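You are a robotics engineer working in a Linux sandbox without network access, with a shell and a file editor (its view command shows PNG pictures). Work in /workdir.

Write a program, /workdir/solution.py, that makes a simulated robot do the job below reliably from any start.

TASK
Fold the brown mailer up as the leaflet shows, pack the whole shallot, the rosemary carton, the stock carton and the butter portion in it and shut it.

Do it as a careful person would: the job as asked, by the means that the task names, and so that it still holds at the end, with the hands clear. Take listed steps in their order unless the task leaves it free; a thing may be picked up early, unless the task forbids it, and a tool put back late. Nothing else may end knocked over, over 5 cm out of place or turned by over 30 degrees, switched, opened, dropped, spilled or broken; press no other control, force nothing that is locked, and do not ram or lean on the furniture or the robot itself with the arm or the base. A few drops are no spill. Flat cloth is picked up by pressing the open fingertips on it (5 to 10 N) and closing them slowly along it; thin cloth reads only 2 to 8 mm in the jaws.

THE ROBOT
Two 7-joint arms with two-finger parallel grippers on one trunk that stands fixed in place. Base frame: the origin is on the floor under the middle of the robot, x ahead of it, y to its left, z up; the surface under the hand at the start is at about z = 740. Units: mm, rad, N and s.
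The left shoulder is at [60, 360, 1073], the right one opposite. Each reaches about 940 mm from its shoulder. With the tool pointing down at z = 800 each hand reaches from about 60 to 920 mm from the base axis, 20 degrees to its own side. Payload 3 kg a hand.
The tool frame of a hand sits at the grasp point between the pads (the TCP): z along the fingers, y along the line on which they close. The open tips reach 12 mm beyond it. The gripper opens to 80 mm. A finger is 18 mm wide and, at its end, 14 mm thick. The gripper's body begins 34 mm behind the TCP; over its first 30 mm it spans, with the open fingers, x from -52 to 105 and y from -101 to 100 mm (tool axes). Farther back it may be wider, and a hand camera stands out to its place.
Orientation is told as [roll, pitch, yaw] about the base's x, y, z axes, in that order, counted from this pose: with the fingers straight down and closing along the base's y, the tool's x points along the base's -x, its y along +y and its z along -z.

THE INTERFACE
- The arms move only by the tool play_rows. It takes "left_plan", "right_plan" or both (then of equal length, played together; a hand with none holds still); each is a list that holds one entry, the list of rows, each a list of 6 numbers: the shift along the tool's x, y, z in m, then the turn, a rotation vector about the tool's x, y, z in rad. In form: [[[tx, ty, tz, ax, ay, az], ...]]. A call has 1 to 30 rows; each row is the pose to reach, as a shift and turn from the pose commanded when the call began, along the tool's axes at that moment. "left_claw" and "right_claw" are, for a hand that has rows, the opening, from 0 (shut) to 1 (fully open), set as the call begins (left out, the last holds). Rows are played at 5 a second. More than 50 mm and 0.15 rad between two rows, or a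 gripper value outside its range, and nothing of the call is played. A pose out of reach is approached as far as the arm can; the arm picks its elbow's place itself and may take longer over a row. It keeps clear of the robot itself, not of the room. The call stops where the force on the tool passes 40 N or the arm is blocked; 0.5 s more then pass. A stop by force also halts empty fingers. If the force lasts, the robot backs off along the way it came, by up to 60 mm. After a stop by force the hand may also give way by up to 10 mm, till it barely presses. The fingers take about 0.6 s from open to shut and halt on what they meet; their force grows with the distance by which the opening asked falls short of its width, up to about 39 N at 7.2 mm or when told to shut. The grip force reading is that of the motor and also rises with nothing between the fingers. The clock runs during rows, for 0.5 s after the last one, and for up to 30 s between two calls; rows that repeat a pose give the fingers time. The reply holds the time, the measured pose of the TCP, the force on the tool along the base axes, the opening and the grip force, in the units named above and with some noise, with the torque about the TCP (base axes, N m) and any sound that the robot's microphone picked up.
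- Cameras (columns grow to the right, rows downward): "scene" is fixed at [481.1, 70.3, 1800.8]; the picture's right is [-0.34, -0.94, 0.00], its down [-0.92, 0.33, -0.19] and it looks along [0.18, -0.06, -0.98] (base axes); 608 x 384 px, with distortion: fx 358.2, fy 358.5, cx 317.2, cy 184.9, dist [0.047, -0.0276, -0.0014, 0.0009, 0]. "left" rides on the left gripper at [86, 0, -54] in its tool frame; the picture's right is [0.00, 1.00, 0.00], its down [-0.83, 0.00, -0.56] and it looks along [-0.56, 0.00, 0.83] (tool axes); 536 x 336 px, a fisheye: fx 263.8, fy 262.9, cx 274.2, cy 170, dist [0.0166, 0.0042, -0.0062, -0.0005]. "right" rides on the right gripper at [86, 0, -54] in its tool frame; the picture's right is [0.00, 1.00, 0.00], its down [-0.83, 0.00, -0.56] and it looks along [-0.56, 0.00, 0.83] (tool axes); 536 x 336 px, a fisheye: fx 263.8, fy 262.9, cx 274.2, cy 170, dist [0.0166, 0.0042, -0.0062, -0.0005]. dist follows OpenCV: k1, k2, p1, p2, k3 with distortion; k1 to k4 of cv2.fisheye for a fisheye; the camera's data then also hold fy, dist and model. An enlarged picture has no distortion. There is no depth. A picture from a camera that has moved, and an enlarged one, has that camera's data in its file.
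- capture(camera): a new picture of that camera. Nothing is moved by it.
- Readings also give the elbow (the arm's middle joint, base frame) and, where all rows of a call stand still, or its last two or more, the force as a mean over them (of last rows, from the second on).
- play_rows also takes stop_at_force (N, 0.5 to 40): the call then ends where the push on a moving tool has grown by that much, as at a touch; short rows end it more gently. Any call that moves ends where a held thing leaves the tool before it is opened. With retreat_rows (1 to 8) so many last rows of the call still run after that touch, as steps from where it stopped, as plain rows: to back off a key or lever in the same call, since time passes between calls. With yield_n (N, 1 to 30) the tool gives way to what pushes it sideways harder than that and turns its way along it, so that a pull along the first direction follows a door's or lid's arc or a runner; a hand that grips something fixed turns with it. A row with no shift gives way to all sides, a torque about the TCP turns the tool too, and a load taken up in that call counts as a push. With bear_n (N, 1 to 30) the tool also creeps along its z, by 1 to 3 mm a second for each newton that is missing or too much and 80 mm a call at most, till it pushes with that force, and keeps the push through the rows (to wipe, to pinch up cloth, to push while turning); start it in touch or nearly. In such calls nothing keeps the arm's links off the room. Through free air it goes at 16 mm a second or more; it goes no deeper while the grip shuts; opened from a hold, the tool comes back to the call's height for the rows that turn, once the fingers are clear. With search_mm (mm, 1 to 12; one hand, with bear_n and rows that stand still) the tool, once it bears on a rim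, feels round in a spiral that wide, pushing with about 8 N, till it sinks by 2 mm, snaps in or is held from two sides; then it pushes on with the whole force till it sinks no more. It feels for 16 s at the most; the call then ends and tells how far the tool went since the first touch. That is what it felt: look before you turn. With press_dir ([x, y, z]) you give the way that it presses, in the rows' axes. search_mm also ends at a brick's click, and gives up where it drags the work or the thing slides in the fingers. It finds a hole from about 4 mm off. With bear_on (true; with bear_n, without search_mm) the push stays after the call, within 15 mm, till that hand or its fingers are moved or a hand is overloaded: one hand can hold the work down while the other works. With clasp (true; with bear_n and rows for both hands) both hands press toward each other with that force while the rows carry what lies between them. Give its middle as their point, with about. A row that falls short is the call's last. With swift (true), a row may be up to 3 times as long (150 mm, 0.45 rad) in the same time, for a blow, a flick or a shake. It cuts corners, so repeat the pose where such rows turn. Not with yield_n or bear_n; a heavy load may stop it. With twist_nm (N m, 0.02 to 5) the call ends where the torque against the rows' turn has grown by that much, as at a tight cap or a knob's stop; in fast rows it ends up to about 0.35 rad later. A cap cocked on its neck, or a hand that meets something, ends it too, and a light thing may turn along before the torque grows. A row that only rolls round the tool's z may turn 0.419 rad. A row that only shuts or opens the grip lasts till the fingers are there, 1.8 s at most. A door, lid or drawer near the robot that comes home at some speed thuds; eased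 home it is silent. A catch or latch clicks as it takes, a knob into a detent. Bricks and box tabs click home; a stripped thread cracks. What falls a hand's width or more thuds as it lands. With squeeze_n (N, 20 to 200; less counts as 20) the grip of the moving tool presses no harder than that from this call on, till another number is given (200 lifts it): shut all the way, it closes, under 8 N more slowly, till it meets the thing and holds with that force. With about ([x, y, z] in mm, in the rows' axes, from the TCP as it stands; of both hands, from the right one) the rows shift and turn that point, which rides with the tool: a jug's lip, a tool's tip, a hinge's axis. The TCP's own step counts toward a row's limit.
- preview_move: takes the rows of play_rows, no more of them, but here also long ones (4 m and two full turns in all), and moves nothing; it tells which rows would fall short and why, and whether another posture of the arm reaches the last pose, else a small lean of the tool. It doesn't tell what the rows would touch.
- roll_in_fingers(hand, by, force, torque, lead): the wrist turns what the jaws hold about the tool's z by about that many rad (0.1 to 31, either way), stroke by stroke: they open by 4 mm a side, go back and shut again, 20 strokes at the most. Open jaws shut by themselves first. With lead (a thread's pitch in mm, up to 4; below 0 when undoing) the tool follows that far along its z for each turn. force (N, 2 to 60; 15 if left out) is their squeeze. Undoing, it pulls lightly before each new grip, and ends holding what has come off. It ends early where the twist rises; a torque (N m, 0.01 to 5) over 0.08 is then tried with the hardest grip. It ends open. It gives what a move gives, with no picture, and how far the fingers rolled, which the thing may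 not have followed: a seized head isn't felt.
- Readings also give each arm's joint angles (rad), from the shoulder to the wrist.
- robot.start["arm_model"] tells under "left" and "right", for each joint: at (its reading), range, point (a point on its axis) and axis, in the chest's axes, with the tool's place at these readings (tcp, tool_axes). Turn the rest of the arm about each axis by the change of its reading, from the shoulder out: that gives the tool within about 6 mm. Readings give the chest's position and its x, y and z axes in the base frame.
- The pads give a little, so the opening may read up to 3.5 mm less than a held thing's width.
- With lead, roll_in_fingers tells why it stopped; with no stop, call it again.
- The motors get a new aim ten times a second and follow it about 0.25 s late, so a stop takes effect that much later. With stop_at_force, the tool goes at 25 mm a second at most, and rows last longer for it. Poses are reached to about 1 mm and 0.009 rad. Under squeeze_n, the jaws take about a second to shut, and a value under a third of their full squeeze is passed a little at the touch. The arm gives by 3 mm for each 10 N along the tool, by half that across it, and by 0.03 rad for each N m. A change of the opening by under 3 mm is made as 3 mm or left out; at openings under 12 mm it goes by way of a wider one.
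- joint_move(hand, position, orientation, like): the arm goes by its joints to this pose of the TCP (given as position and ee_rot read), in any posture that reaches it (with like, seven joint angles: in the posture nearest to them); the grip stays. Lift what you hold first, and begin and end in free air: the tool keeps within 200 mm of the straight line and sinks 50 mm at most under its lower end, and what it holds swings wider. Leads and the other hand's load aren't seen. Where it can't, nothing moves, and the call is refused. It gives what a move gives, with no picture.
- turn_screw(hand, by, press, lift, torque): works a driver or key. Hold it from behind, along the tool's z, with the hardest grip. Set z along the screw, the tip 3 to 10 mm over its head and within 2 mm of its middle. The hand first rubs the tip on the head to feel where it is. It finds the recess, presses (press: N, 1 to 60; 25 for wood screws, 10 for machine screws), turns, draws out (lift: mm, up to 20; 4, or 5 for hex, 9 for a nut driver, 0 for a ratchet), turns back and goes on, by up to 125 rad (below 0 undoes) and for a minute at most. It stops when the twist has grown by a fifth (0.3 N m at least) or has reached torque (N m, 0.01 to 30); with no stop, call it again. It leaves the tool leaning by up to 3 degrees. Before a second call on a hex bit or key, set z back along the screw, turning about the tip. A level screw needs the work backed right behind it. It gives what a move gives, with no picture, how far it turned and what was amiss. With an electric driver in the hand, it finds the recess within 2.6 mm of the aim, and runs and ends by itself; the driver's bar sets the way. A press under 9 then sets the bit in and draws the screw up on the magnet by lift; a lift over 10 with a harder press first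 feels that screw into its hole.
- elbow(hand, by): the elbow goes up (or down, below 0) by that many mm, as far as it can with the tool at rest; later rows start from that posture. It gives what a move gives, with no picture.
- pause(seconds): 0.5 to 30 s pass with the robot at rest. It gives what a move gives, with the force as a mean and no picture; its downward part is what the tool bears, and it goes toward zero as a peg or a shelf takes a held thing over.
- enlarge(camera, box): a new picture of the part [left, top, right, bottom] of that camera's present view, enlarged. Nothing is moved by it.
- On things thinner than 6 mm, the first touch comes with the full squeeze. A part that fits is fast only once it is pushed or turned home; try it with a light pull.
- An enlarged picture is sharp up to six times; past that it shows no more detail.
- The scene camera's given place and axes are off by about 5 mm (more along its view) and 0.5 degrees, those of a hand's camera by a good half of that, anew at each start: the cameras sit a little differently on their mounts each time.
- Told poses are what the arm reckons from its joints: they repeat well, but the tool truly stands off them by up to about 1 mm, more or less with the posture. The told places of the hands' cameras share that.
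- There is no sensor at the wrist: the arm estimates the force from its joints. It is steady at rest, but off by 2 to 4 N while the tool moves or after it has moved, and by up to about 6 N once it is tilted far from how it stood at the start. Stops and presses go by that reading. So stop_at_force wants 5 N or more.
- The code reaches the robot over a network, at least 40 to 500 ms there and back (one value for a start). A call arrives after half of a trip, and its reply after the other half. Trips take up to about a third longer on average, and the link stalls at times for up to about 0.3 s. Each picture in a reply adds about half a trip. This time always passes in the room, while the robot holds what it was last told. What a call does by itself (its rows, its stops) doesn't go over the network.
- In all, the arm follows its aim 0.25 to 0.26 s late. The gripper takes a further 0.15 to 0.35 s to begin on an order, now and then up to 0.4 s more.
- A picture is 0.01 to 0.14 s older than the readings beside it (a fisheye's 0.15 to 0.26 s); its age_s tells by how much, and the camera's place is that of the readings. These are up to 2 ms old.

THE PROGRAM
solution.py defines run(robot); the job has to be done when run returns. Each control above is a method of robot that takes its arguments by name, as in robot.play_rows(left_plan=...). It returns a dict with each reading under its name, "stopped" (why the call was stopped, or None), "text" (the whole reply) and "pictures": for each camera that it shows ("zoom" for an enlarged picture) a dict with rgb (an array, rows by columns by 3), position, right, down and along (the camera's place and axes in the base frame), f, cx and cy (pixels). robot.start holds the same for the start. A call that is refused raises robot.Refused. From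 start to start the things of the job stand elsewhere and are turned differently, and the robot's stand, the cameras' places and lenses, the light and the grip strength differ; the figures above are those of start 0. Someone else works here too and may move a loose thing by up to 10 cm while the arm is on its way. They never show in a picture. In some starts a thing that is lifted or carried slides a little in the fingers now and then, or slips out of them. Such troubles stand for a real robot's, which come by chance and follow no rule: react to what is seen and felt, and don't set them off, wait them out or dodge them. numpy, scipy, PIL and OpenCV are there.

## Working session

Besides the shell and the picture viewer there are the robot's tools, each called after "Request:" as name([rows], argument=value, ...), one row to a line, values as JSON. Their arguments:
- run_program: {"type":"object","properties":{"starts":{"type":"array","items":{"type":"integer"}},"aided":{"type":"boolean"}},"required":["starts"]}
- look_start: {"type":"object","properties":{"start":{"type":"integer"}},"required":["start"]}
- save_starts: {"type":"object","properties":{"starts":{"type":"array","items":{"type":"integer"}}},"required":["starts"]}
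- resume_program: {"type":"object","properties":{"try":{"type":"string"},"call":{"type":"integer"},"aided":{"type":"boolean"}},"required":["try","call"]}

Start 0 reads:
time: 0.0
left_position: [615.2, 275.4, 1075.6]
left_ee_rot: [0.0, 0.0, -0.002]
left_wrist_force: [0.0, 0.0, 0.0]
left_torque: [0.0, 0.0, 0.0]
left_grip_width: 79.9
left_grip_force: 0.1
left_joint angles: [0.089, 0.038, 0.063, 2.009, -0.003, 1.094, 0.152]
left_elbow: [153.9, 346.0, 1385.8]
right_position: [532.7, -259.3, 1069.3]
right_ee_rot: [0.0, 0.0, -0.002]
right_wrist_force: [0.0, 0.0, 0.0]
right_torque: [0.0, 0.0, 0.0]
right_grip_width: 79.9
right_grip_force: 0.0
right_joint angles: [0.117, -0.188, 0.089, 2.286, 0.019, 1.042, 0.197]
right_elbow: [80.9, -350.0, 1399.0]
chest position: [-0.0, -0.0, 1073.1]
chest axes: [[1.0, 0.0, 0.0], [0.0, 1.0, 0.0], [0.0, 0.0, 1.0]]
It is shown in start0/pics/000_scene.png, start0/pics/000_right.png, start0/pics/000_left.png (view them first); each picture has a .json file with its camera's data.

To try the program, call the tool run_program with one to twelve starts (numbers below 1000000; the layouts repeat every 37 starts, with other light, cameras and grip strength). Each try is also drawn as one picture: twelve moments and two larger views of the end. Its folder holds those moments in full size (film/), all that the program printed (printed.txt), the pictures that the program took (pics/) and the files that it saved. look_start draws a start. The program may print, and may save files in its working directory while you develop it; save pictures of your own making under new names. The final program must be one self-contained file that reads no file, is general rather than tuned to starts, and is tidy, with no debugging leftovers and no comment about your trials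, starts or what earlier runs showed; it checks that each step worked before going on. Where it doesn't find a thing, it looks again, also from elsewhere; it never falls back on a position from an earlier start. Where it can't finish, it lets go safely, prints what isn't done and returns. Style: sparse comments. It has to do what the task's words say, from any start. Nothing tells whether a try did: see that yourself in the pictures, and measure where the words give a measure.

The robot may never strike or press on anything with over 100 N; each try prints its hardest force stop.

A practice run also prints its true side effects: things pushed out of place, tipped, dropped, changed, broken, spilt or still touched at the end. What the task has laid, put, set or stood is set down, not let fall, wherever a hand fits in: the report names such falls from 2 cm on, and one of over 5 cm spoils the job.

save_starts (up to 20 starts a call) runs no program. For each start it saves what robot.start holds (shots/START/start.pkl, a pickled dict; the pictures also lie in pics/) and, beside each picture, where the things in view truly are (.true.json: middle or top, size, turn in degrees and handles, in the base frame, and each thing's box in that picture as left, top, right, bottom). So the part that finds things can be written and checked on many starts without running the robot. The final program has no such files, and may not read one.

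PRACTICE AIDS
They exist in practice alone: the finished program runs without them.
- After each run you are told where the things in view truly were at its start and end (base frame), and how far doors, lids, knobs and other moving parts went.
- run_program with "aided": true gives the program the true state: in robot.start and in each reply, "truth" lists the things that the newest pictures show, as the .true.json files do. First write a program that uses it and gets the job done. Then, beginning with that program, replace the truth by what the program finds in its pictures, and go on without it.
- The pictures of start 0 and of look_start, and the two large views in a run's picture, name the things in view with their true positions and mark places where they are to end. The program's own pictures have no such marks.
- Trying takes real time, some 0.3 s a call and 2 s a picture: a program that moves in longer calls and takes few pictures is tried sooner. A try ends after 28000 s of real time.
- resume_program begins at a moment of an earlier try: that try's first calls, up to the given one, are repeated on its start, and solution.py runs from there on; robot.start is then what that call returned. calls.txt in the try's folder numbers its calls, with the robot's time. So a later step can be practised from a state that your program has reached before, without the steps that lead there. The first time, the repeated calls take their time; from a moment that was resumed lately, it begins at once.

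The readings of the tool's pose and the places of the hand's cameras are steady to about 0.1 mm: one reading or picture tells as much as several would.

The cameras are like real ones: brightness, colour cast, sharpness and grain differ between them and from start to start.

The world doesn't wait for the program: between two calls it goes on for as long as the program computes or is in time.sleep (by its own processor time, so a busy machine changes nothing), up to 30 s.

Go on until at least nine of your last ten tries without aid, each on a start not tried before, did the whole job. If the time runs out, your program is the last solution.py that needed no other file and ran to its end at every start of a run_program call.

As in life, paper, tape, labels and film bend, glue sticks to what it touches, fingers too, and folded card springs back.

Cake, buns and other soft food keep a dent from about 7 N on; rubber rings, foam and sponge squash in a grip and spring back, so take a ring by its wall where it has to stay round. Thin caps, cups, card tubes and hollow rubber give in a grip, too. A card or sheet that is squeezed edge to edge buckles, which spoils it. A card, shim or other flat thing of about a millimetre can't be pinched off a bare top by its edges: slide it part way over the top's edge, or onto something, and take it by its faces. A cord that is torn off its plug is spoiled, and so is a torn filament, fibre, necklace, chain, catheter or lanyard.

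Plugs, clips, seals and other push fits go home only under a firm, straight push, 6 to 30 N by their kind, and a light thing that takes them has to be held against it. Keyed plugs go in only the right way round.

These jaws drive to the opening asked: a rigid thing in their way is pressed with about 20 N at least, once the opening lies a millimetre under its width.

```bash
cd /workdir; ls -laR . | head -50; cat start0/pics/*.json; python3 -c "import cv2, numpy, scipy; print(cv2.__version__, numpy.__version__, scipy.__version__)"; nproc; free -g
```

```text
.:
total 16
drwxr-xr-x  4 agent agent 4096 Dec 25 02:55 .
drwxr-xr-x 22 root  root  4096 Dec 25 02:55 ..
drwxr-xr-x  2 agent agent 4096 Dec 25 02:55 pics
drwxr-xr-x  3 agent agent 4096 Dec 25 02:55 start0

./pics:
total 8
drwxr-xr-x 2 agent agent 4096 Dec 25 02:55 .
drwxr-xr-x 4 agent agent 4096 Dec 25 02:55 ..

./start0:
total 12
drwxr-xr-x 3 agent agent 4096 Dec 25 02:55 .
drwxr-xr-x 4 agent agent 4096 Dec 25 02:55 ..
drwxr-xr-x 2 agent agent 4096 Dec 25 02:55 pics

./start0/pics:
total 872
drwxr-xr-x 2 agent agent   4096 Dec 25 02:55 .
drwxr-xr-x 3 agent agent   4096 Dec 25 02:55 ..
-rw-r--r-- 1 agent agent    271 Jan  1  1970 000_left.json
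-rw-r--r-- 1 agent agent 259675 Jan  1  1970 000_left.png
-rw-r--r-- 1 agent agent    271 Jan  1  1970 000_right.json
-rw-r--r-- 1 agent agent 246305 Jan  1  1970 000_right.png
-rw-r--r-- 1 agent agent    272 Jan  1  1970 000_scene.json
-rw-r--r-- 1 agent agent 359882 Jan  1  1970 000_scene.png
{"position": [527.7, 275.6, 1130.2], "right": [0.0014, 1.0, 0.0006], "down": [0.8265, -0.0015, 0.5629], "along": [0.5629, -0.0004, -0.8265], "f": 263.8, "cx": 274.2, "cy": 170.0, "fy": 262.9, "dist": [0.0166, 0.0042, -0.0062, -0.0005], "model": "fisheye", "age_s": 0.207}{"position": [446.3, -258.6, 1123.4], "right": [0.0029, 1.0, -0.0003], "down": [0.8265, -0.0022, 0.563], "along": [0.563, -0.0019, -0.8265], "f": 263.8, "cx": 274.2, "cy": 170.0, "fy": 262.9, "dist": [0.0166, 0.0042, -0.0062, -0.0005], "model": "fisheye", "age_s": 0.219}{"position": [481.1, 70.3, 1800.8], "right": [-0.341, -0.9401, 0.0], "down": [-0.9233, 0.3349, -0.188], "along": [0.1767, -0.0641, -0.9822], "f": 358.2, "cx": 317.2, "cy": 184.9, "fy": 358.5, "dist": [0.047, -0.0276, -0.0014, 0.0009, 0], "model": "radial", "age_s": 0.044}4.12.0 2.3.5 1.16.1
2
               total        used        free      shared  buff/cache   available
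Mem:               3           0           3           0           0           3
Swap:              0           0           0
```

View /workdir/start0/pics/000_scene.png

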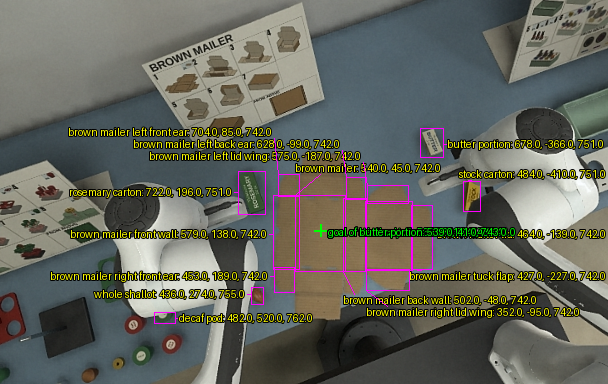

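View /workdir/start0/pics/000_left.png

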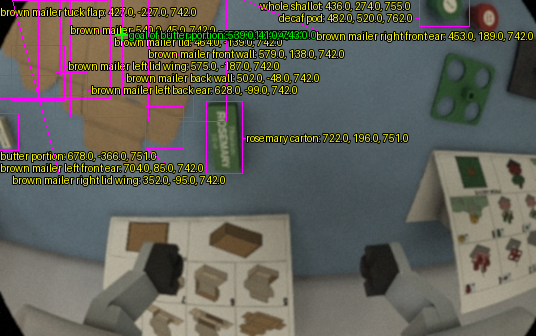

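View /workdir/start0/pics/000_right.png

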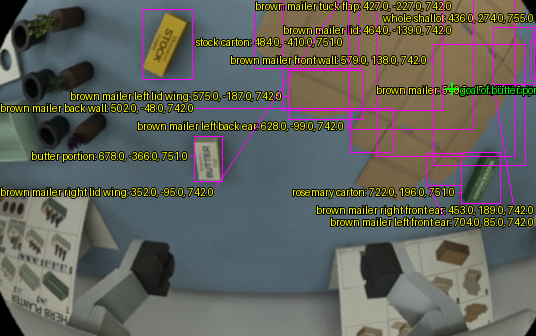

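Request:
save_starts(starts=[0,1,2,3,4,5,6,7,8,9,10,11,12,13,14,15,16,17,18,19])

```text
shots/0: start.pkl, pics/000_scene.true.json, pics/000_right.true.json, pics/000_left.true.json
shots/1: start.pkl, pics/000_scene.true.json, pics/000_right.true.json, pics/000_left.true.json
shots/2: start.pkl, pics/000_scene.true.json, pics/000_right.true.json, pics/000_left.true.json
shots/3: start.pkl, pics/000_scene.true.json, pics/000_right.true.json, pics/000_left.true.json
shots/4: start.pkl, pics/000_scene.true.json, pics/000_right.true.json, pics/000_left.true.json
shots/5: start.pkl, pics/000_scene.true.json, pics/000_right.true.json, pics/000_left.true.json
shots/6: start.pkl, pics/000_scene.true.json, pics/000_right.true.json, pics/000_left.true.json
shots/7: start.pkl, pics/000_scene.true.json, pics/000_right.true.json, pics/000_left.true.json
shots/8: start.pkl, pics/000_scene.true.json, pics/000_right.true.json, pics/000_left.true.json
shots/9: start.pkl, pics/000_scene.true.json, pics/000_right.true.json, pics/000_left.true.json
shots/10: start.pkl, pics/000_scene.true.json, pics/000_right.true.json, pics/000_left.true.json
shots/11: start.pkl, pics/000_scene.true.json, pics/000_right.true.json, pics/000_left.true.json
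shots/12: start.pkl, pics/000_scene.true.json, pics/000_right.true.json, pics/000_left.true.json
shots/13: start.pkl, pics/000_scene.true.json, pics/000_right.true.json, pics/000_left.true.json
shots/14: start.pkl, pics/000_scene.true.json, pics/000_right.true.json, pics/000_left.true.json
shots/15: start.pkl, pics/000_scene.true.json, pics/000_right.true.json, pics/000_left.true.json
shots/16: start.pkl, pics/000_scene.true.json, pics/000_right.true.json, pics/000_left.true.json
shots/17: start.pkl, pics/000_scene.true.json, pics/000_right.true.json, pics/000_left.true.json
shots/18: start.pkl, pics/000_scene.true.json, pics/000_right.true.json, pics/000_left.true.json
shots/19: start.pkl, pics/000_scene.true.json, pics/000_right.true.json, pics/000_left.true.json
```

```bash
cd /workdir; ls -R shots | head -30; cat shots/0/pics/*scene.true.json
```

```text
shots:
0
1
10
11
12
13
14
15
16
17
18
19
2
3
4
5
6
7
8
9

shots/0:
pics
start.pkl

shots/0/pics:
000_left.json
000_left.png
000_left.true.json
{"time_s": 0.0, "things": [{"name": "brown mailer", "centre": [540.0, 45.0, 742.0], "size": [216.0, 138.0, 3.0], "yaw": 157.0, "tilt": 0, "foot_top_z": [740.0, 743.0], "box": [295, 195, 345, 271]}, {"name": "whole shallot", "centre": [436.0, 274.0, 755.0], "size": [54.0, 34.0, 31.0], "yaw": -157.0, "tilt": 0, "foot_top_z": [740.0, 771.0], "box": [251, 287, 263, 304]}, {"name": "brown mailer inside", "top": [539.0, 41.0, 743.0], "size": [172.0, 111.0], "yaw": 157.0}, {"name": "rosemary carton", "centre": [722.0, 196.0, 751.0], "size": [120.0, 45.0, 22.0], "yaw": 0.0, "tilt": 0, "foot_top_z": [740.0, 762.0], "box": [238, 171, 265, 214]}, {"name": "stock carton", "centre": [484.0, -410.0, 751.0], "size": [88.0, 34.0, 22.0], "yaw": -32.0, "tilt": 0, "foot_top_z": [740.0, 762.0],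 "box": [463, 181, 480, 211]}, {"name": "butter portion", "centre": [678.0, -366.0, 751.0], "size": [75.0, 38.0, 22.0], "yaw": 178.0, "tilt": 0, "foot_top_z": [740.0, 762.0], "box": [420, 128, 443, 157]}, {"name": "brown mailer left lid wing", "centre": [575.0, -187.0, 742.0], "handles": [[589.0, -210.0, 742.0]], "moves": "turns", "axis": [-0.38, -0.92, 0.0], "pivot": [554.0, -175.0, 742.0], "now": 0.0, "shut_open": [90.0, 0.0], "box": [367, 185, 408, 203]}, {"name": "brown mailer tuck flap", "centre": [427.0, -227.0, 742.0], "handles": [[420.0, -246.0, 742.0]], "moves": "turns", "axis": [-0.92, 0.38, 0.0], "pivot": [438.0, -201.0, 741.0], "now": 0.0, "shut_open": [90.0, 0.0], "box": [411, 205, 432, 269]}, {"name": "brown mailer lid", "centre": [464.0, -139.0, 742.0], "moves": "turns", "axis": [-0.92, 0.38, 0.0], "pivot": [490.0, -77.0, 742.0], "now": -0.0, "shut_open": [90.0, 0.0], "box": [365, 201, 412, 270]}, {"name": "brown mailer front wall", "centre": [579.0, 138.0, 742.0], "moves": "turns", "axis": [0.92, -0.38, 0.0], "pivot": [567.0, 109.0, 742.0], "now": -0.0, "shut_open": [90.0, 0.0], "box": [273, 195, 299, 269]}, {"name": "brown mailer left back ear", "centre": [628.0, -99.0, 742.0], "handles": [[653.0, -105.0, 742.0]], "moves": "turns", "axis": [-0.38, -0.92, 0.0], "pivot": [598.0, -89.0, 742.0], "now": -0.0, "shut_open": [90.0, 0.0], "box": [346, 177, 365, 199]}, {"name": "brown mailer right front ear", "centre": [453.0, 189.0, 742.0], "handles": [[427.0, 195.0, 742.0]], "moves": "turns", "axis": [0.38, 0.92, 0.0], "pivot": [482.0, 179.0, 742.0], "now": -0.0, "shut_open": [90.0, 0.0], "box": [274, 267, 294, 292]}, {"name": "brown mailer back wall", "centre": [502.0, -48.0, 742.0], "moves": "turns", "axis": [-0.92, 0.38, 0.0], "pivot": [514.0, -19.0, 742.0],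 "now": 0.0, "shut_open": [90.0, 0.0], "box": [343, 198, 366, 271]}, {"name": "brown mailer left front ear", "centre": [704.0, 85.0, 742.0], "handles": [[726.0, 71.0, 742.0]], "moves": "turns", "axis": [-0.38, -0.92, 0.0], "pivot": [676.0, 98.0, 742.0], "now": -0.0, "shut_open": [90.0, 0.0], "box": [278, 174, 299, 196]}, {"name": "brown mailer right lid wing", "centre": [352.0, -95.0, 742.0], "handles": [[325.0, -100.0, 742.0]], "moves": "turns", "axis": [0.38, 0.92, 0.0], "pivot": [375.0, -100.0, 742.0], "now": 0.0, "shut_open": [90.0, 0.0], "box": [366, 269, 409, 290]}, {"name": "decaf pod", "centre": [482.0, 520.0, 762.0], "size": [46.0, 46.0, 44.0], "yaw": 60.0, "tilt": 0, "foot_top_z": [740.0, 784.0], "box": [154, 312, 175, 323]}]}
```

Request:
save_starts(starts=[20,21,22,23,24,25,26,27,28,29,30,31,32,33,34,35,36])

```text
shots/20: start.pkl, pics/000_scene.true.json, pics/000_right.true.json, pics/000_left.true.json
shots/21: start.pkl, pics/000_scene.true.json, pics/000_right.true.json, pics/000_left.true.json
shots/22: start.pkl, pics/000_scene.true.json, pics/000_right.true.json, pics/000_left.true.json
shots/23: start.pkl, pics/000_scene.true.json, pics/000_right.true.json, pics/000_left.true.json
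shots/24: start.pkl, pics/000_scene.true.json, pics/000_right.true.json, pics/000_left.true.json
shots/25: start.pkl, pics/000_scene.true.json, pics/000_right.true.json, pics/000_left.true.json
shots/26: start.pkl, pics/000_scene.true.json, pics/000_right.true.json, pics/000_left.true.json
shots/27: start.pkl, pics/000_scene.true.json, pics/000_right.true.json, pics/000_left.true.json
shots/28: start.pkl, pics/000_scene.true.json, pics/000_right.true.json, pics/000_left.true.json
shots/29: start.pkl, pics/000_scene.true.json, pics/000_right.true.json, pics/000_left.true.json
shots/30: start.pkl, pics/000_scene.true.json, pics/000_right.true.json, pics/000_left.true.json
shots/31: start.pkl, pics/000_scene.true.json, pics/000_right.true.json, pics/000_left.true.json
shots/32: start.pkl, pics/000_scene.true.json, pics/000_right.true.json, pics/000_left.true.json
shots/33: start.pkl, pics/000_scene.true.json, pics/000_right.true.json, pics/000_left.true.json
shots/34: start.pkl, pics/000_scene.true.json, pics/000_right.true.json, pics/000_left.true.json
shots/35: start.pkl, pics/000_scene.true.json, pics/000_right.true.json, pics/000_left.true.json
shots/36: start.pkl, pics/000_scene.true.json, pics/000_right.true.json, pics/000_left.true.json
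```

```bash
cd /workdir; python3 -c "
import pickle,pprint
s=pickle.load(open('shots/0/start.pkl','rb'))
for k,v in s.items():
    if k=='pictures':
        for c,p in v.items(): print(c,{a:(b if a!='rgb' else b.shape) for a,b in p.items()})
    else: print(k); pprint.pprint(v,width=200)
"
python3 - <<'E'
import json
for i in range(20):
    d={}
    for c in ['scene','left','right']:
        for t in json.load(open(f'/workdir/shots/{i}/pics/000_{c}.true.json'))['things']:
            d[t['name']]=t
    print(i)
    for n,t in d.items():
        if 'size' in t: print('   ',n,t.get('centre',t.get('top')),t['size'],t['yaw'])
E
```

```text
stopped
None
text
('time: 0.0\n'
 'left_position: [615.2, 275.4, 1075.6]\n'
 'left_ee_rot: [0.0, 0.0, -0.002]\n'
 'left_wrist_force: [0.0, 0.0, 0.0]\n'
 'left_torque: [0.0, 0.0, 0.0]\n'
 'left_grip_width: 79.9\n'
 'left_grip_force: 0.1\n'
 'left_joint angles: [0.089, 0.038, 0.063, 2.009, -0.003, 1.094, 0.152]\n'
 'left_elbow: [153.9, 346.0, 1385.8]\n'
 'right_position: [532.7, -259.3, 1069.3]\n'
 'right_ee_rot: [0.0, 0.0, -0.002]\n'
 'right_wrist_force: [0.0, 0.0, 0.0]\n'
 'right_torque: [0.0, 0.0, 0.0]\n'
 'right_grip_width: 79.9\n'
 'right_grip_force: 0.0\n'
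 'right_joint angles: [0.117, -0.188, 0.089, 2.286, 0.019, 1.042, 0.197]\n'
 'right_elbow: [80.9, -350.0, 1399.0]\n'
 'chest position: [-0.0, -0.0, 1073.1]\n'
 'chest axes: [[1.0, 0.0, 0.0], [0.0, 1.0, 0.0], [0.0, 0.0, 1.0]]')
time
0.0
left_position
[615.2, 275.4, 1075.6]
left_ee_rot
[0.0, 0.0, -0.002]
left_wrist_force
[0.0, 0.0, 0.0]
left_torque
[0.0, 0.0, 0.0]
left_grip_width
79.9
left_grip_force
0.1
left_joint angles
[0.089, 0.038, 0.063, 2.009, -0.003, 1.094, 0.152]
left_elbow
[153.9, 346.0, 1385.8]
right_position
[532.7, -259.3, 1069.3]
right_ee_rot
[0.0, 0.0, -0.002]
right_wrist_force
[0.0, 0.0, 0.0]
right_torque
[0.0, 0.0, 0.0]
right_grip_width
79.9
right_grip_force
0.0
right_joint angles
[0.117, -0.188, 0.089, 2.286, 0.019, 1.042, 0.197]
right_elbow
[80.9, -350.0, 1399.0]
chest position
[-0.0, -0.0, 1073.1]
chest axes
[[1.0, 0.0, 0.0], [0.0, 1.0, 0.0], [0.0, 0.0, 1.0]]
scene {'position': array([ 481.1,   70.3, 1800.8]), 'right': array([-0.341 , -0.9401,  0.    ]), 'down': array([-0.9233,  0.3349, -0.188 ]), 'along': array([ 0.1767, -0.0641, -0.9822]), 'f': 358.2, 'cx': 317.2, 'cy': 184.9, 'fy': 358.5, 'dist': array([ 0.047 , -0.0276, -0.0014,  0.0009,  0.    ]), 'model': 'radial', 'age_s': 0.044, 'rgb': (384, 608, 3)}
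right {'position': array([ 446.3, -258.6, 1123.4]), 'right': array([ 2.9e-03,  1.0e+00, -3.0e-04]), 'down': array([ 0.8265, -0.0022,  0.563 ]), 'along': array([ 0.563 , -0.0019, -0.8265]), 'f': 263.8, 'cx': 274.2, 'cy': 170.0, 'fy': 262.9, 'dist': array([ 0.0166,  0.0042, -0.0062, -0.0005]), 'model': 'fisheye', 'age_s': 0.219, 'rgb': (336, 536, 3)}
left {'position': array([ 527.7,  275.6, 1130.2]), 'right': array([1.4e-03, 1.0e+00, 6.0e-04]), 'down': array([ 0.8265, -0.0015,  0.5629]), 'along': array([ 5.629e-01, -4.000e-04, -8.265e-01]), 'f': 263.8, 'cx': 274.2, 'cy': 170.0, 'fy': 262.9, 'dist': array([ 0.0166,  0.0042, -0.0062, -0.0005]), 'model': 'fisheye', 'age_s': 0.207, 'rgb': (336, 536, 3)}
arm_model
{'left': {'at': [0.08901, 0.0391, 0.06318, 2.0087, -0.00349, 1.09397, 0.15254],
          'axis': [[0.0, 0.0, -1.0], [0.0888, 0.996, 0.0], [-0.0389, 0.0035, -0.9992], [0.1515, 0.9885, -0.0025], [-0.878, 0.1357, 0.4589], [0.1531, 0.9882, 0.0007], [-0.0001, -0.0007, 1.0]],
          'point': [[60.0, 360.0, 0.0], [60.0, 360.0, 0.0], [72.3, 358.9, 315.8], [153.8, 346.4, 312.5], [528.4, 288.7, 209.6], [528.4, 288.7, 209.6], [615.4, 275.3, 102.6]],
          'range': [[-2.86234, 2.86234], [-1.72788, 1.72788], [-2.86234, 2.86234], [0.10472, 3.03687], [-2.86234, 2.86234], [-0.57596, 3.12414], [-3.64774, 2.07694]],
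          'slides': [False, False, False, False, False, False, False],
          'tcp': [615.4, 275.4, 2.6],
          'tool_axes': [[-1.0, 0.0011, -0.0001], [0.0011, 1.0, 0.0007], [0.0001, 0.0007, -1.0]]},
 'right': {'at': [0.11764, -0.18815, 0.08884, 2.2869, 0.01902, 1.04214, 0.19792],
           'axis': [[0.0, 0.0, 1.0], [-0.1174, 0.9931, 0.0], [-0.1858, -0.022, 0.9823], [-0.2035, 0.9789, -0.0166], [0.8471, 0.1675, -0.5043], [-0.1941, 0.981, -0.0002], [0.0002, -0.0001, -1.0]],
           'point': [[60.0, -360.0, 0.0], [60.0, -360.0, 0.0], [1.3, -366.9, 310.4], [80.6, -350.2, 325.8], [446.4, -276.2, 203.4], [446.4, -276.2, 203.4], [532.7, -259.2, 96.4]],
           'range': [[-2.86234, 2.86234], [-1.72788, 1.72788], [-2.86234, 2.86234], [0.10472, 3.03687], [-2.86234, 2.86234], [-0.57596, 3.12414], [-3.64774, 2.07694]],
           'slides': [False, False, False, False, False, False, False],
           'tcp': [532.8, -259.2, -3.6],
           'tool_axes': [[-1.0, 0.0026, -0.0002], [0.0026, 1.0, -0.0001], [0.0002, -0.0001, -1.0]]}}
0
    brown mailer [540.0, 45.0, 742.0] [216.0, 138.0, 3.0] 157.0
    whole shallot [436.0, 274.0, 755.0] [54.0, 34.0, 31.0] -157.0
    brown mailer inside [539.0, 41.0, 743.0] [172.0, 111.0] 157.0
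    rosemary carton [722.0, 196.0, 751.0] [120.0, 45.0, 22.0] 0.0
    stock carton [484.0, -410.0, 751.0] [88.0, 34.0, 22.0] -32.0
    butter portion [678.0, -366.0, 751.0] [75.0, 38.0, 22.0] 178.0
    decaf pod [482.0, 520.0, 762.0] [46.0, 46.0, 44.0] 60.0
1
    brown mailer [496.0, 154.0, 742.0] [216.0, 138.0, 3.0] -120.0
    whole shallot [331.0, 360.0, 755.0] [54.0, 34.0, 31.0] -51.0
    brown mailer inside [499.0, 152.0, 743.0] [172.0, 111.0] -120.0
    rosemary carton [703.0, 419.0, 751.0] [120.0, 45.0, 22.0] -87.0
    stock carton [458.0, -288.0, 751.0] [88.0, 34.0, 22.0] 17.0
    butter portion [640.0, -271.0, 751.0] [75.0, 38.0, 22.0] 4.0
    decaf pod [432.0, 620.0, 762.0] [46.0, 46.0, 44.0] 60.0
2
    brown mailer [454.0, -10.0, 742.0] [216.0, 138.0, 3.0] -111.0
    whole shallot [430.0, 252.0, 755.0] [54.0, 34.0, 31.0] -5.0
    brown mailer inside [458.0, -12.0, 743.0] [172.0, 111.0] -111.0
    rosemary carton [629.0, 366.0, 751.0] [120.0, 45.0, 22.0] 141.0
    stock carton [574.0, -332.0, 751.0] [88.0, 34.0, 22.0] -78.0
    butter portion [371.0, -479.0, 751.0] [75.0, 38.0, 22.0] 121.0
3
    brown mailer [413.0, -94.0, 741.0] [216.0, 138.0, 3.0] -76.0
    whole shallot [450.0, 390.0, 755.0] [54.0, 34.0, 31.0] 126.0
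    brown mailer inside [417.0, -93.0, 743.0] [172.0, 111.0] -76.0
    rosemary carton [673.0, 286.0, 751.0] [120.0, 45.0, 22.0] -140.0
    stock carton [358.0, -385.0, 751.0] [88.0, 34.0, 22.0] -173.0
    butter portion [736.0, -320.0, 751.0] [75.0, 38.0, 22.0] -29.0
    purple basil seedling [550.0, -620.0, 791.0] [36.0, 36.0, 102.0] -90.0
4
    brown mailer [421.0, -80.0, 742.0] [216.0, 138.0, 3.0] -77.0
    whole shallot [297.0, 252.0, 755.0] [54.0, 34.0, 31.0] 99.0
    brown mailer inside [425.0, -79.0, 743.0] [172.0, 111.0] -77.0
    rosemary carton [579.0, 259.0, 751.0] [120.0, 45.0, 22.0] 64.0
    stock carton [351.0, -477.0, 751.0] [88.0, 34.0, 22.0] 61.0
    butter portion [484.0, -396.0, 751.0] [75.0, 38.0, 22.0] 87.0
5
    brown mailer [613.0, 9.0, 742.0] [216.0, 138.0, 3.0] -172.0
    whole shallot [640.0, 304.0, 755.0] [54.0, 34.0, 31.0] -166.0
    brown mailer inside [614.0, 5.0, 743.0] [172.0, 111.0] -172.0
    rosemary carton [480.0, 249.0, 751.0] [120.0, 45.0, 22.0] -50.0
    stock carton [588.0, -419.0, 751.0] [88.0, 34.0, 22.0] 68.0
    butter portion [448.0, -336.0, 751.0] [75.0, 38.0, 22.0] 58.0
6
    brown mailer [585.0, 38.0, 742.0] [216.0, 138.0, 3.0] 168.0
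    whole shallot [519.0, 366.0, 755.0] [54.0, 34.0, 31.0] -156.0
    brown mailer inside [584.0, 34.0, 743.0] [172.0, 111.0] 168.0
    rosemary carton [735.0, 368.0, 751.0] [120.0, 45.0, 22.0] -27.0
    stock carton [450.0, -368.0, 751.0] [88.0, 34.0, 22.0] 53.0
    butter portion [570.0, -366.0, 751.0] [75.0, 38.0, 22.0] -47.0
    rosemary seedling [555.0, -520.0, 791.0] [36.0, 36.0, 102.0] -90.0
    purple basil seedling [650.0, -520.0, 791.0] [36.0, 36.0, 102.0] -90.0
    golden thyme seedling [460.0, -520.0, 791.0] [36.0, 36.0, 102.0] -90.0
7
    brown mailer [510.0, 35.0, 742.0] [216.0, 138.0, 3.0] 164.0
    whole shallot [355.0, 424.0, 755.0] [54.0, 34.0, 31.0] -44.0
    brown mailer inside [509.0, 31.0, 743.0] [172.0, 111.0] 164.0
    rosemary carton [453.0, 410.0, 751.0] [120.0, 45.0, 22.0] -78.0
    stock carton [329.0, -306.0, 751.0] [88.0, 34.0, 22.0] 145.0
    butter portion [455.0, -345.0, 751.0] [75.0, 38.0, 22.0] -26.0
8
    brown mailer [420.0, -164.0, 741.0] [216.0, 138.0, 3.0] -108.0
    whole shallot [311.0, 133.0, 755.0] [54.0, 34.0, 31.0] 95.0
    brown mailer inside [424.0, -165.0, 743.0] [172.0, 111.0] -108.0
    rosemary carton [469.0, 188.0, 751.0] [120.0, 45.0, 22.0] 104.0
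    stock carton [452.0, -484.0, 751.0] [88.0, 34.0, 22.0] -112.0
    butter portion [350.0, -475.0, 751.0] [75.0, 38.0, 22.0] 18.0
9
    brown mailer [442.0, 60.0, 742.0] [216.0, 138.0, 3.0] -82.0
    whole shallot [377.0, 478.0, 755.0] [54.0, 34.0, 31.0] 176.0
    brown mailer inside [446.0, 61.0, 743.0] [172.0, 111.0] -82.0
    rosemary carton [500.0, 442.0, 751.0] [120.0, 45.0, 22.0] -42.0
    stock carton [456.0, -269.0, 751.0] [88.0, 34.0, 22.0] -2.0
    butter portion [503.0, -428.0, 751.0] [75.0, 38.0, 22.0] 120.0
10
    brown mailer [422.0, -12.0, 741.0] [216.0, 138.0, 3.0] -109.0
    whole shallot [384.0, 301.0, 755.0] [54.0, 34.0, 31.0] -53.0
    brown mailer inside [426.0, -13.0, 743.0] [172.0, 111.0] -109.0
    rosemary carton [517.0, 424.0, 751.0] [120.0, 45.0, 22.0] 78.0
    stock carton [314.0, -338.0, 751.0] [88.0, 34.0, 22.0] -80.0
    butter portion [544.0, -191.0, 754.0] [75.0, 38.0, 22.0] -155.0
11
    brown mailer [527.0, 34.0, 742.0] [216.0, 138.0, 3.0] -111.0
    whole shallot [382.0, 250.0, 755.0] [54.0, 34.0, 31.0] 100.0
    brown mailer inside [531.0, 32.0, 743.0] [172.0, 111.0] -111.0
    rosemary carton [494.0, 359.0, 751.0] [120.0, 45.0, 22.0] 120.0
    stock carton [578.0, -329.0, 751.0] [88.0, 34.0, 22.0] 87.0
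    butter portion [369.0, -269.0, 751.0] [75.0, 38.0, 22.0] 55.0
    decaf pod [482.0, 520.0, 762.0] [46.0, 46.0, 44.0] 60.0
    dark roast pod [400.0, 520.0, 762.0] [46.0, 46.0, 44.0] -40.0
    purple basil seedling [600.0, -570.0, 791.0] [36.0, 36.0, 102.0] -90.0
12
    brown mailer [558.0, -131.0, 742.0] [216.0, 138.0, 3.0] -14.0
    whole shallot [336.0, 290.0, 755.0] [54.0, 34.0, 31.0] -1.0
    brown mailer inside [559.0, -127.0, 743.0] [172.0, 111.0] -14.0
    rosemary carton [585.0, 293.0, 751.0] [120.0, 45.0, 22.0] -128.0
    stock carton [433.0, -339.0, 751.0] [88.0, 34.0, 22.0] -97.0
    butter portion [563.0, -352.0, 751.0] [75.0, 38.0, 22.0] 178.0
13
    brown mailer [535.0, -75.0, 742.0] [216.0, 138.0, 3.0] -6.0
    whole shallot [411.0, 268.0, 755.0] [54.0, 34.0, 31.0] -104.0
    brown mailer inside [535.0, -71.0, 743.0] [172.0, 111.0] -6.0
    rosemary carton [661.0, 370.0, 751.0] [120.0, 45.0, 22.0] 109.0
    stock carton [399.0, -344.0, 751.0] [88.0, 34.0, 22.0] 152.0
    butter portion [673.0, -362.0, 751.0] [75.0, 38.0, 22.0] 8.0
    purple basil seedling [600.0, -570.0, 791.0] [36.0, 36.0, 102.0] -90.0
    rosemary seedling [505.0, -570.0, 791.0] [36.0, 36.0, 102.0] -90.0
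14
    brown mailer [524.0, 27.0, 742.0] [216.0, 138.0, 3.0] -34.0
    whole shallot [514.0, 466.0, 755.0] [54.0, 34.0, 31.0] 119.0
    brown mailer inside [526.0, 30.0, 743.0] [172.0, 111.0] -34.0
    rosemary carton [400.0, 329.0, 751.0] [120.0, 45.0, 22.0] 86.0
    stock carton [542.0, -242.0, 751.0] [88.0, 34.0, 22.0] 177.0
    butter portion [343.0, -152.0, 751.0] [75.0, 38.0, 22.0] 111.0
15
    brown mailer [464.0, -96.0, 741.0] [216.0, 138.0, 3.0] -69.0
    whole shallot [567.0, 116.0, 755.0] [54.0, 34.0, 31.0] -127.0
    brown mailer inside [467.0, -94.0, 743.0] [172.0, 111.0] -69.0
    rosemary carton [612.0, 239.0, 751.0] [120.0, 45.0, 22.0] 83.0
    stock carton [393.0, -488.0, 751.0] [88.0, 34.0, 22.0] -103.0
    butter portion [626.0, -385.0, 751.0] [75.0, 38.0, 22.0] -23.0
16
    brown mailer [466.0, -16.0, 742.0] [216.0, 138.0, 3.0] 22.0
    whole shallot [398.0, 374.0, 755.0] [54.0, 34.0, 31.0] 74.0
    brown mailer inside [465.0, -12.0, 743.0] [172.0, 111.0] 22.0
    rosemary carton [566.0, 318.0, 751.0] [120.0, 45.0, 22.0] 124.0
    stock carton [572.0, -316.0, 751.0] [88.0, 34.0, 22.0] 165.0
    butter portion [415.0, -304.0, 751.0] [75.0, 38.0, 22.0] 91.0
17
    brown mailer [548.0, 68.0, 742.0] [216.0, 138.0, 3.0] 161.0
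    whole shallot [399.0, 332.0, 755.0] [54.0, 34.0, 31.0] 123.0
    brown mailer inside [547.0, 64.0, 743.0] [172.0, 111.0] 161.0
    rosemary carton [529.0, 330.0, 751.0] [120.0, 45.0, 22.0] -26.0
    stock carton [359.0, -283.0, 751.0] [88.0, 34.0, 22.0] -145.0
    butter portion [482.0, -425.0, 751.0] [75.0, 38.0, 22.0] 100.0
    decaf pod [432.0, 470.0, 762.0] [46.0, 46.0, 44.0] 60.0
18
    brown mailer [464.0, -54.0, 741.0] [216.0, 138.0, 3.0] -81.0
    whole shallot [444.0, 306.0, 755.0] [54.0, 34.0, 31.0] 142.0
    brown mailer inside [468.0, -53.0, 743.0] [172.0, 111.0] -81.0
    rosemary carton [630.0, 212.0, 751.0] [120.0, 45.0, 22.0] 19.0
    stock carton [461.0, -459.0, 751.0] [88.0, 34.0, 22.0] 16.0
    butter portion [557.0, -395.0, 751.0] [75.0, 38.0, 22.0] 78.0
19
    brown mailer [575.0, 198.0, 742.0] [216.0, 138.0, 3.0] -167.0
    whole shallot [345.0, 404.0, 755.0] [54.0, 34.0, 31.0] -151.0
    brown mailer inside [576.0, 194.0, 743.0] [172.0, 111.0] -167.0
    rosemary carton [467.0, 470.0, 751.0] [120.0, 45.0, 22.0] 147.0
    stock carton [454.0, -338.0, 751.0] [88.0, 34.0, 22.0] -153.0
    butter portion [374.0, -219.0, 751.0] [75.0, 38.0, 22.0] 4.0
    decaf pod [432.0, 620.0, 762.0] [46.0, 46.0, 44.0] 60.0
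    dark roast pod [350.0, 620.0, 762.0] [46.0, 46.0, 44.0] -40.0
```

```bash
cd /workdir; mkdir -p dev view; cat > dev/montage.py <<'E'
import sys, numpy as np
from PIL import Image, ImageDraw
def montage(paths, cols, out, scale=1.0, labels=None):
    ims=[Image.open(p).convert('RGB') if isinstance(p,str) else Image.fromarray(p) for p in paths]
    ims=[i.resize((int(i.width*scale),int(i.height*scale)),Image.LANCZOS) for i in ims]
    w=max(i.width for i in ims); h=max(i.height for i in ims)
    rows=(len(ims)+cols-1)//cols
    M=Image.new('RGB',(w*cols,h*rows))
    for k,i in enumerate(ims):
        d=ImageDraw.Draw(i); d.text((3,3),str(labels[k]) if labels else str(k),fill=(255,255,0))
        M.paste(i,((k%cols)*w,(k//cols)*h))
    M.save(out)
if __name__=='__main__':
    montage(sys.argv[4:],int(sys.argv[2]),sys.argv[1],float(sys.argv[3]),[p.split('/')[-1] for p in sys.argv[4:]])
E
python3 - <<'E'
import sys; sys.path.insert(0,'dev')
from montage import *
montage([f'shots/{i}/pics/000_scene.png' for i in range(9)],3,'view/m0.png',1.0)
montage([f'shots/{i}/pics/000_scene.png' for i in range(9,18)],3,'view/m1.png',1.0,list(range(9,18)))
E
cat > solution.py <<'E'
def run(robot):
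    import inspect
    print([a for a in dir(robot) if not a.startswith('__')])
    r = robot.enlarge(camera="scene", box=[140, 0, 330, 140])
    print(r["text"])
    r = robot.enlarge(camera="scene", box=[140, 20, 240, 90])
    r = robot.enlarge(camera="scene", box=[220, 10, 320, 80])
    r = robot.enlarge(camera="scene", box=[150, 70, 250, 140])
    r = robot.enlarge(camera="scene", box=[220, 60, 320, 130])
    r = robot.enlarge(camera="scene", box=[240, 140, 460, 330])
    print({k:(v if k!='rgb' else v.shape) for k,v in r['pictures']['zoom'].items()})
    r = robot.enlarge(camera="left", box=[100, 200, 310, 336])
    print({k:(v if k!='rgb' else v.shape) for k,v in r['pictures']['zoom'].items()})
    r = robot.play_rows(left_plan=[[[0,0,0.001,0,0,0]]])
    print(r["text"], r['pictures'].keys())
    print(robot.start.get('truth'))
E
```

```text
(no output)
```

Request:
run_program(starts=[0], aided=true)

```text
start 0: the program ran to its end; ended at 5 s after 8 calls; force stops 0; side effects: none; picture: runs/003_start0/film.png
truly, at the start (base frame, mm): brown mailer middle [540.0, 45.0, 742.0], turned 157.0 degrees; whole shallot middle [436.0, 274.0, 755.0], turned -157.0 degrees; brown mailer inside top [539.0, 41.0, 743.0], turned 157.0 degrees; rosemary carton middle [722.0, 196.0, 751.0], turned 0.0 degrees; stock carton middle [484.0, -410.0, 751.0], turned -32.0 degrees; butter portion middle [678.0, -366.0, 751.0], turned 178.0 degrees; brown mailer left lid wing middle [575.0, -187.0, 742.0], turned to 0.0 degrees (shut 90.0, open 0.0); brown mailer tuck flap middle [427.0, -227.0, 742.0], turned to 0.0 degrees (shut 90.0, open 0.0); brown mailer lid middle [464.0, -139.0, 742.0], turned to -0.0 degrees (shut 90.0, open 0.0); brown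 mailer front wall middle [579.0, 138.0, 742.0], turned to -0.0 degrees (shut 90.0, open 0.0); brown mailer left back ear middle [628.0, -99.0, 742.0], turned to -0.0 degrees (shut 90.0, open 0.0); brown mailer right front ear middle [453.0, 189.0, 742.0], turned to -0.0 degrees (shut 90.0, open 0.0); brown mailer back wall middle [502.0, -48.0, 742.0], turned to 0.0 degrees (shut 90.0, open 0.0); brown mailer left front ear middle [704.0, 85.0, 742.0], turned to -0.0 degrees (shut 90.0, open 0.0); brown mailer right lid wing middle [352.0, -95.0, 742.0], turned to 0.0 degrees (shut 90.0, open 0.0); decaf pod middle [482.0, 520.0, 762.0], turned 60.0 degrees
truly, at the end (base frame, mm): brown mailer middle [540.0, 45.0, 742.0], turned 157.0 degrees; whole shallot middle [436.0, 274.0, 755.0], turned -157.0 degrees; brown mailer inside top [539.0, 41.0, 743.0], turned 157.0 degrees; rosemary carton middle [722.0, 196.0, 751.0], turned 0.0 degrees; stock carton middle [484.0, -410.0, 751.0], turned -32.0 degrees; butter portion middle [678.0, -366.0, 751.0], turned 178.0 degrees; brown mailer left lid wing middle [575.0, -187.0, 742.0], turned to 0.0 degrees (shut 90.0, open 0.0); brown mailer tuck flap middle [427.0, -227.0, 742.0], turned to 0.0 degrees (shut 90.0, open 0.0); brown mailer lid middle [464.0, -139.0, 742.0], turned to -0.0 degrees (shut 90.0, open 0.0); brown mailer front wall middle [579.0, 138.0, 742.0], turned to -0.0 degrees (shut 90.0, open 0.0); brown mailer left back ear middle [628.0, -99.0, 742.0], turned to -0.0 degrees (shut 90.0, open 0.0); brown mailer right front ear middle [453.0, 189.0, 742.0], turned to -0.0 degrees (shut 90.0, open 0.0); brown mailer back wall middle [502.0, -48.0, 742.0], turned to 0.0 degrees (shut 90.0, open 0.0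); brown mailer left front ear middle [704.0, 85.0, 742.0], turned to -0.0 degrees (shut 90.0, open 0.0); brown mailer right lid wing middle [352.0, -95.0, 742.0], turned to 0.0 degrees (shut 90.0, open 0.0); decaf pod middle [482.0, 520.0, 762.0], turned 60.0 degrees
truly, parts that move: brown mailer left lid wing turns from 90 (shut) to 0 (open) degrees: 0 at the start, 0 to 0 on the way, 0 at the end; brown mailer tuck flap turns from 90 (shut) to 0 (open) degrees: 0 at the start, 0 to 0 on the way, 0 at the end; brown mailer lid turns from 90 (shut) to 0 (open) degrees: -0 at the start, -0 to -0 on the way, -0 at the end; brown mailer front wall turns from 90 (shut) to 0 (open) degrees: -0 at the start, -0 to -0 on the way, -0 at the end; brown mailer left back ear turns from 90 (shut) to 0 (open) degrees: -0 at the start, -0 to -0 on the way, -0 at the end; brown mailer right front ear turns from 90 (shut) to 0 (open) degrees: -0 at the start, -0 to -0 on the way, -0 at the end; brown mailer back wall turns from 90 (shut) to 0 (open) degrees: 0 at the start, 0 to 0 on the way, 0 at the end; brown mailer left front ear turns from 90 (shut) to 0 (open) degrees: -0 at the start, -0 to -0 on the way, -0 at the end
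, 'yaw': 157.0}, {'name': 'rosemary carton', 'centre': [722.0, 196.0, 751.0], 'size': [120.0, 45.0, 22.0], 'yaw': 0.0, 'tilt': 0, 'foot_top_z': [740.0, 762.0]}, {'name': 'stock carton', 'centre': [484.0, -410.0, 751.0], 'size': [88.0, 34.0, 22.0], 'yaw': -32.0, 'tilt': 0, 'foot_top_z': [740.0, 762.0]}, {'name': 'butter portion', 'centre': [678.0, -366.0, 751.0], 'size': [75.0, 38.0, 22.0], 'yaw': 178.0, 'tilt': 0, 'foot_top_z': [740.0, 762.0]}, {'name': 'brown mailer left lid wing', 'centre': [575.0, -187.0, 742.0], 'handles': [[589.0, -210.0, 742.0]], 'moves': 'turns', 'axis': [-0.38, -0.92, 0.0], 'pivot': [554.0, -175.0, 742.0], 'now': 0.0, 'shut_open': [90.0, 0.0]}, {'name': 'brown mailer tuck flap', 'centre': [427.0, -227.0, 742.0], 'handles': [[420.0, -246.0, 742.0]], 'moves': 'turns', 'axis': [-0.92, 0.38, 0.0], 'pivot': [438.0, -201.0, 741.0], 'now': 0.0, 'shut_open': [90.0, 0.0]}, {'name': 'brown mailer lid', 'centre': [464.0, -139.0, 742.0], 'moves': 'turns', 'axis': [-0.92, 0.38, 0.0], 'pivot': [490.0, -77.0, 742.0], 'now': -0.0, 'shut_open': [90.0, 0.0]}, {'name': 'brown mailer front wall', 'centre': [579.0, 138.0, 742.0], 'moves': 'turns', 'axis': [0.92, -0.38, 0.0], 'pivot': [567.0, 109.0, 742.0], 'now': -0.0, 'shut_open': [90.0, 0.0]}, {'name': 'brown mailer left back ear', 'centre': [628.0, -99.0, 742.0], 'handles': [[653.0, -105.0, 742.0]], 'moves': 'turns', 'axis': [-0.38, -0.92, 0.0], 'pivot': [598.0, -89.0, 742.0], 'now': -0.0, 'shut_open': [90.0, 0.0]}, {'name': 'brown mailer right front ear', 'centre': [453.0, 189.0, 742.0], 'handles': [[427.0, 195.0, 742.0]], 'moves': 'turns', 'axis': [0.38, 0.92, 0.0], 'pivot': [482.0, 179.0, 742.0], 'now': -0.0, 'shut_open': [90.0, 0.0]}, {'name': 'brown mailer back wall', 'centre': [502.0, -48.0, 742.0], 'moves':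 'turns', 'axis': [-0.92, 0.38, 0.0], 'pivot': [514.0, -19.0, 742.0], 'now': 0.0, 'shut_open': [90.0, 0.0]}, {'name': 'brown mailer left front ear', 'centre': [704.0, 85.0, 742.0], 'handles': [[726.0, 71.0, 742.0]], 'moves': 'turns', 'axis': [-0.38, -0.92, 0.0], 'pivot': [676.0, 98.0, 742.0], 'now': -0.0, 'shut_open': [90.0, 0.0]}, {'name': 'brown mailer right lid wing', 'centre': [352.0, -95.0, 742.0], 'handles': [[325.0, -100.0, 742.0]], 'moves': 'turns', 'axis': [0.38, 0.92, 0.0], 'pivot': [375.0, -100.0, 742.0], 'now': 0.0, 'shut_open': [90.0, 0.0]}, {'name': 'decaf pod', 'centre': [482.0, 520.0, 762.0], 'size': [46.0, 46.0, 44.0], 'yaw': 60.0, 'tilt': 0, 'foot_top_z': [740.0, 784.0]}]
```

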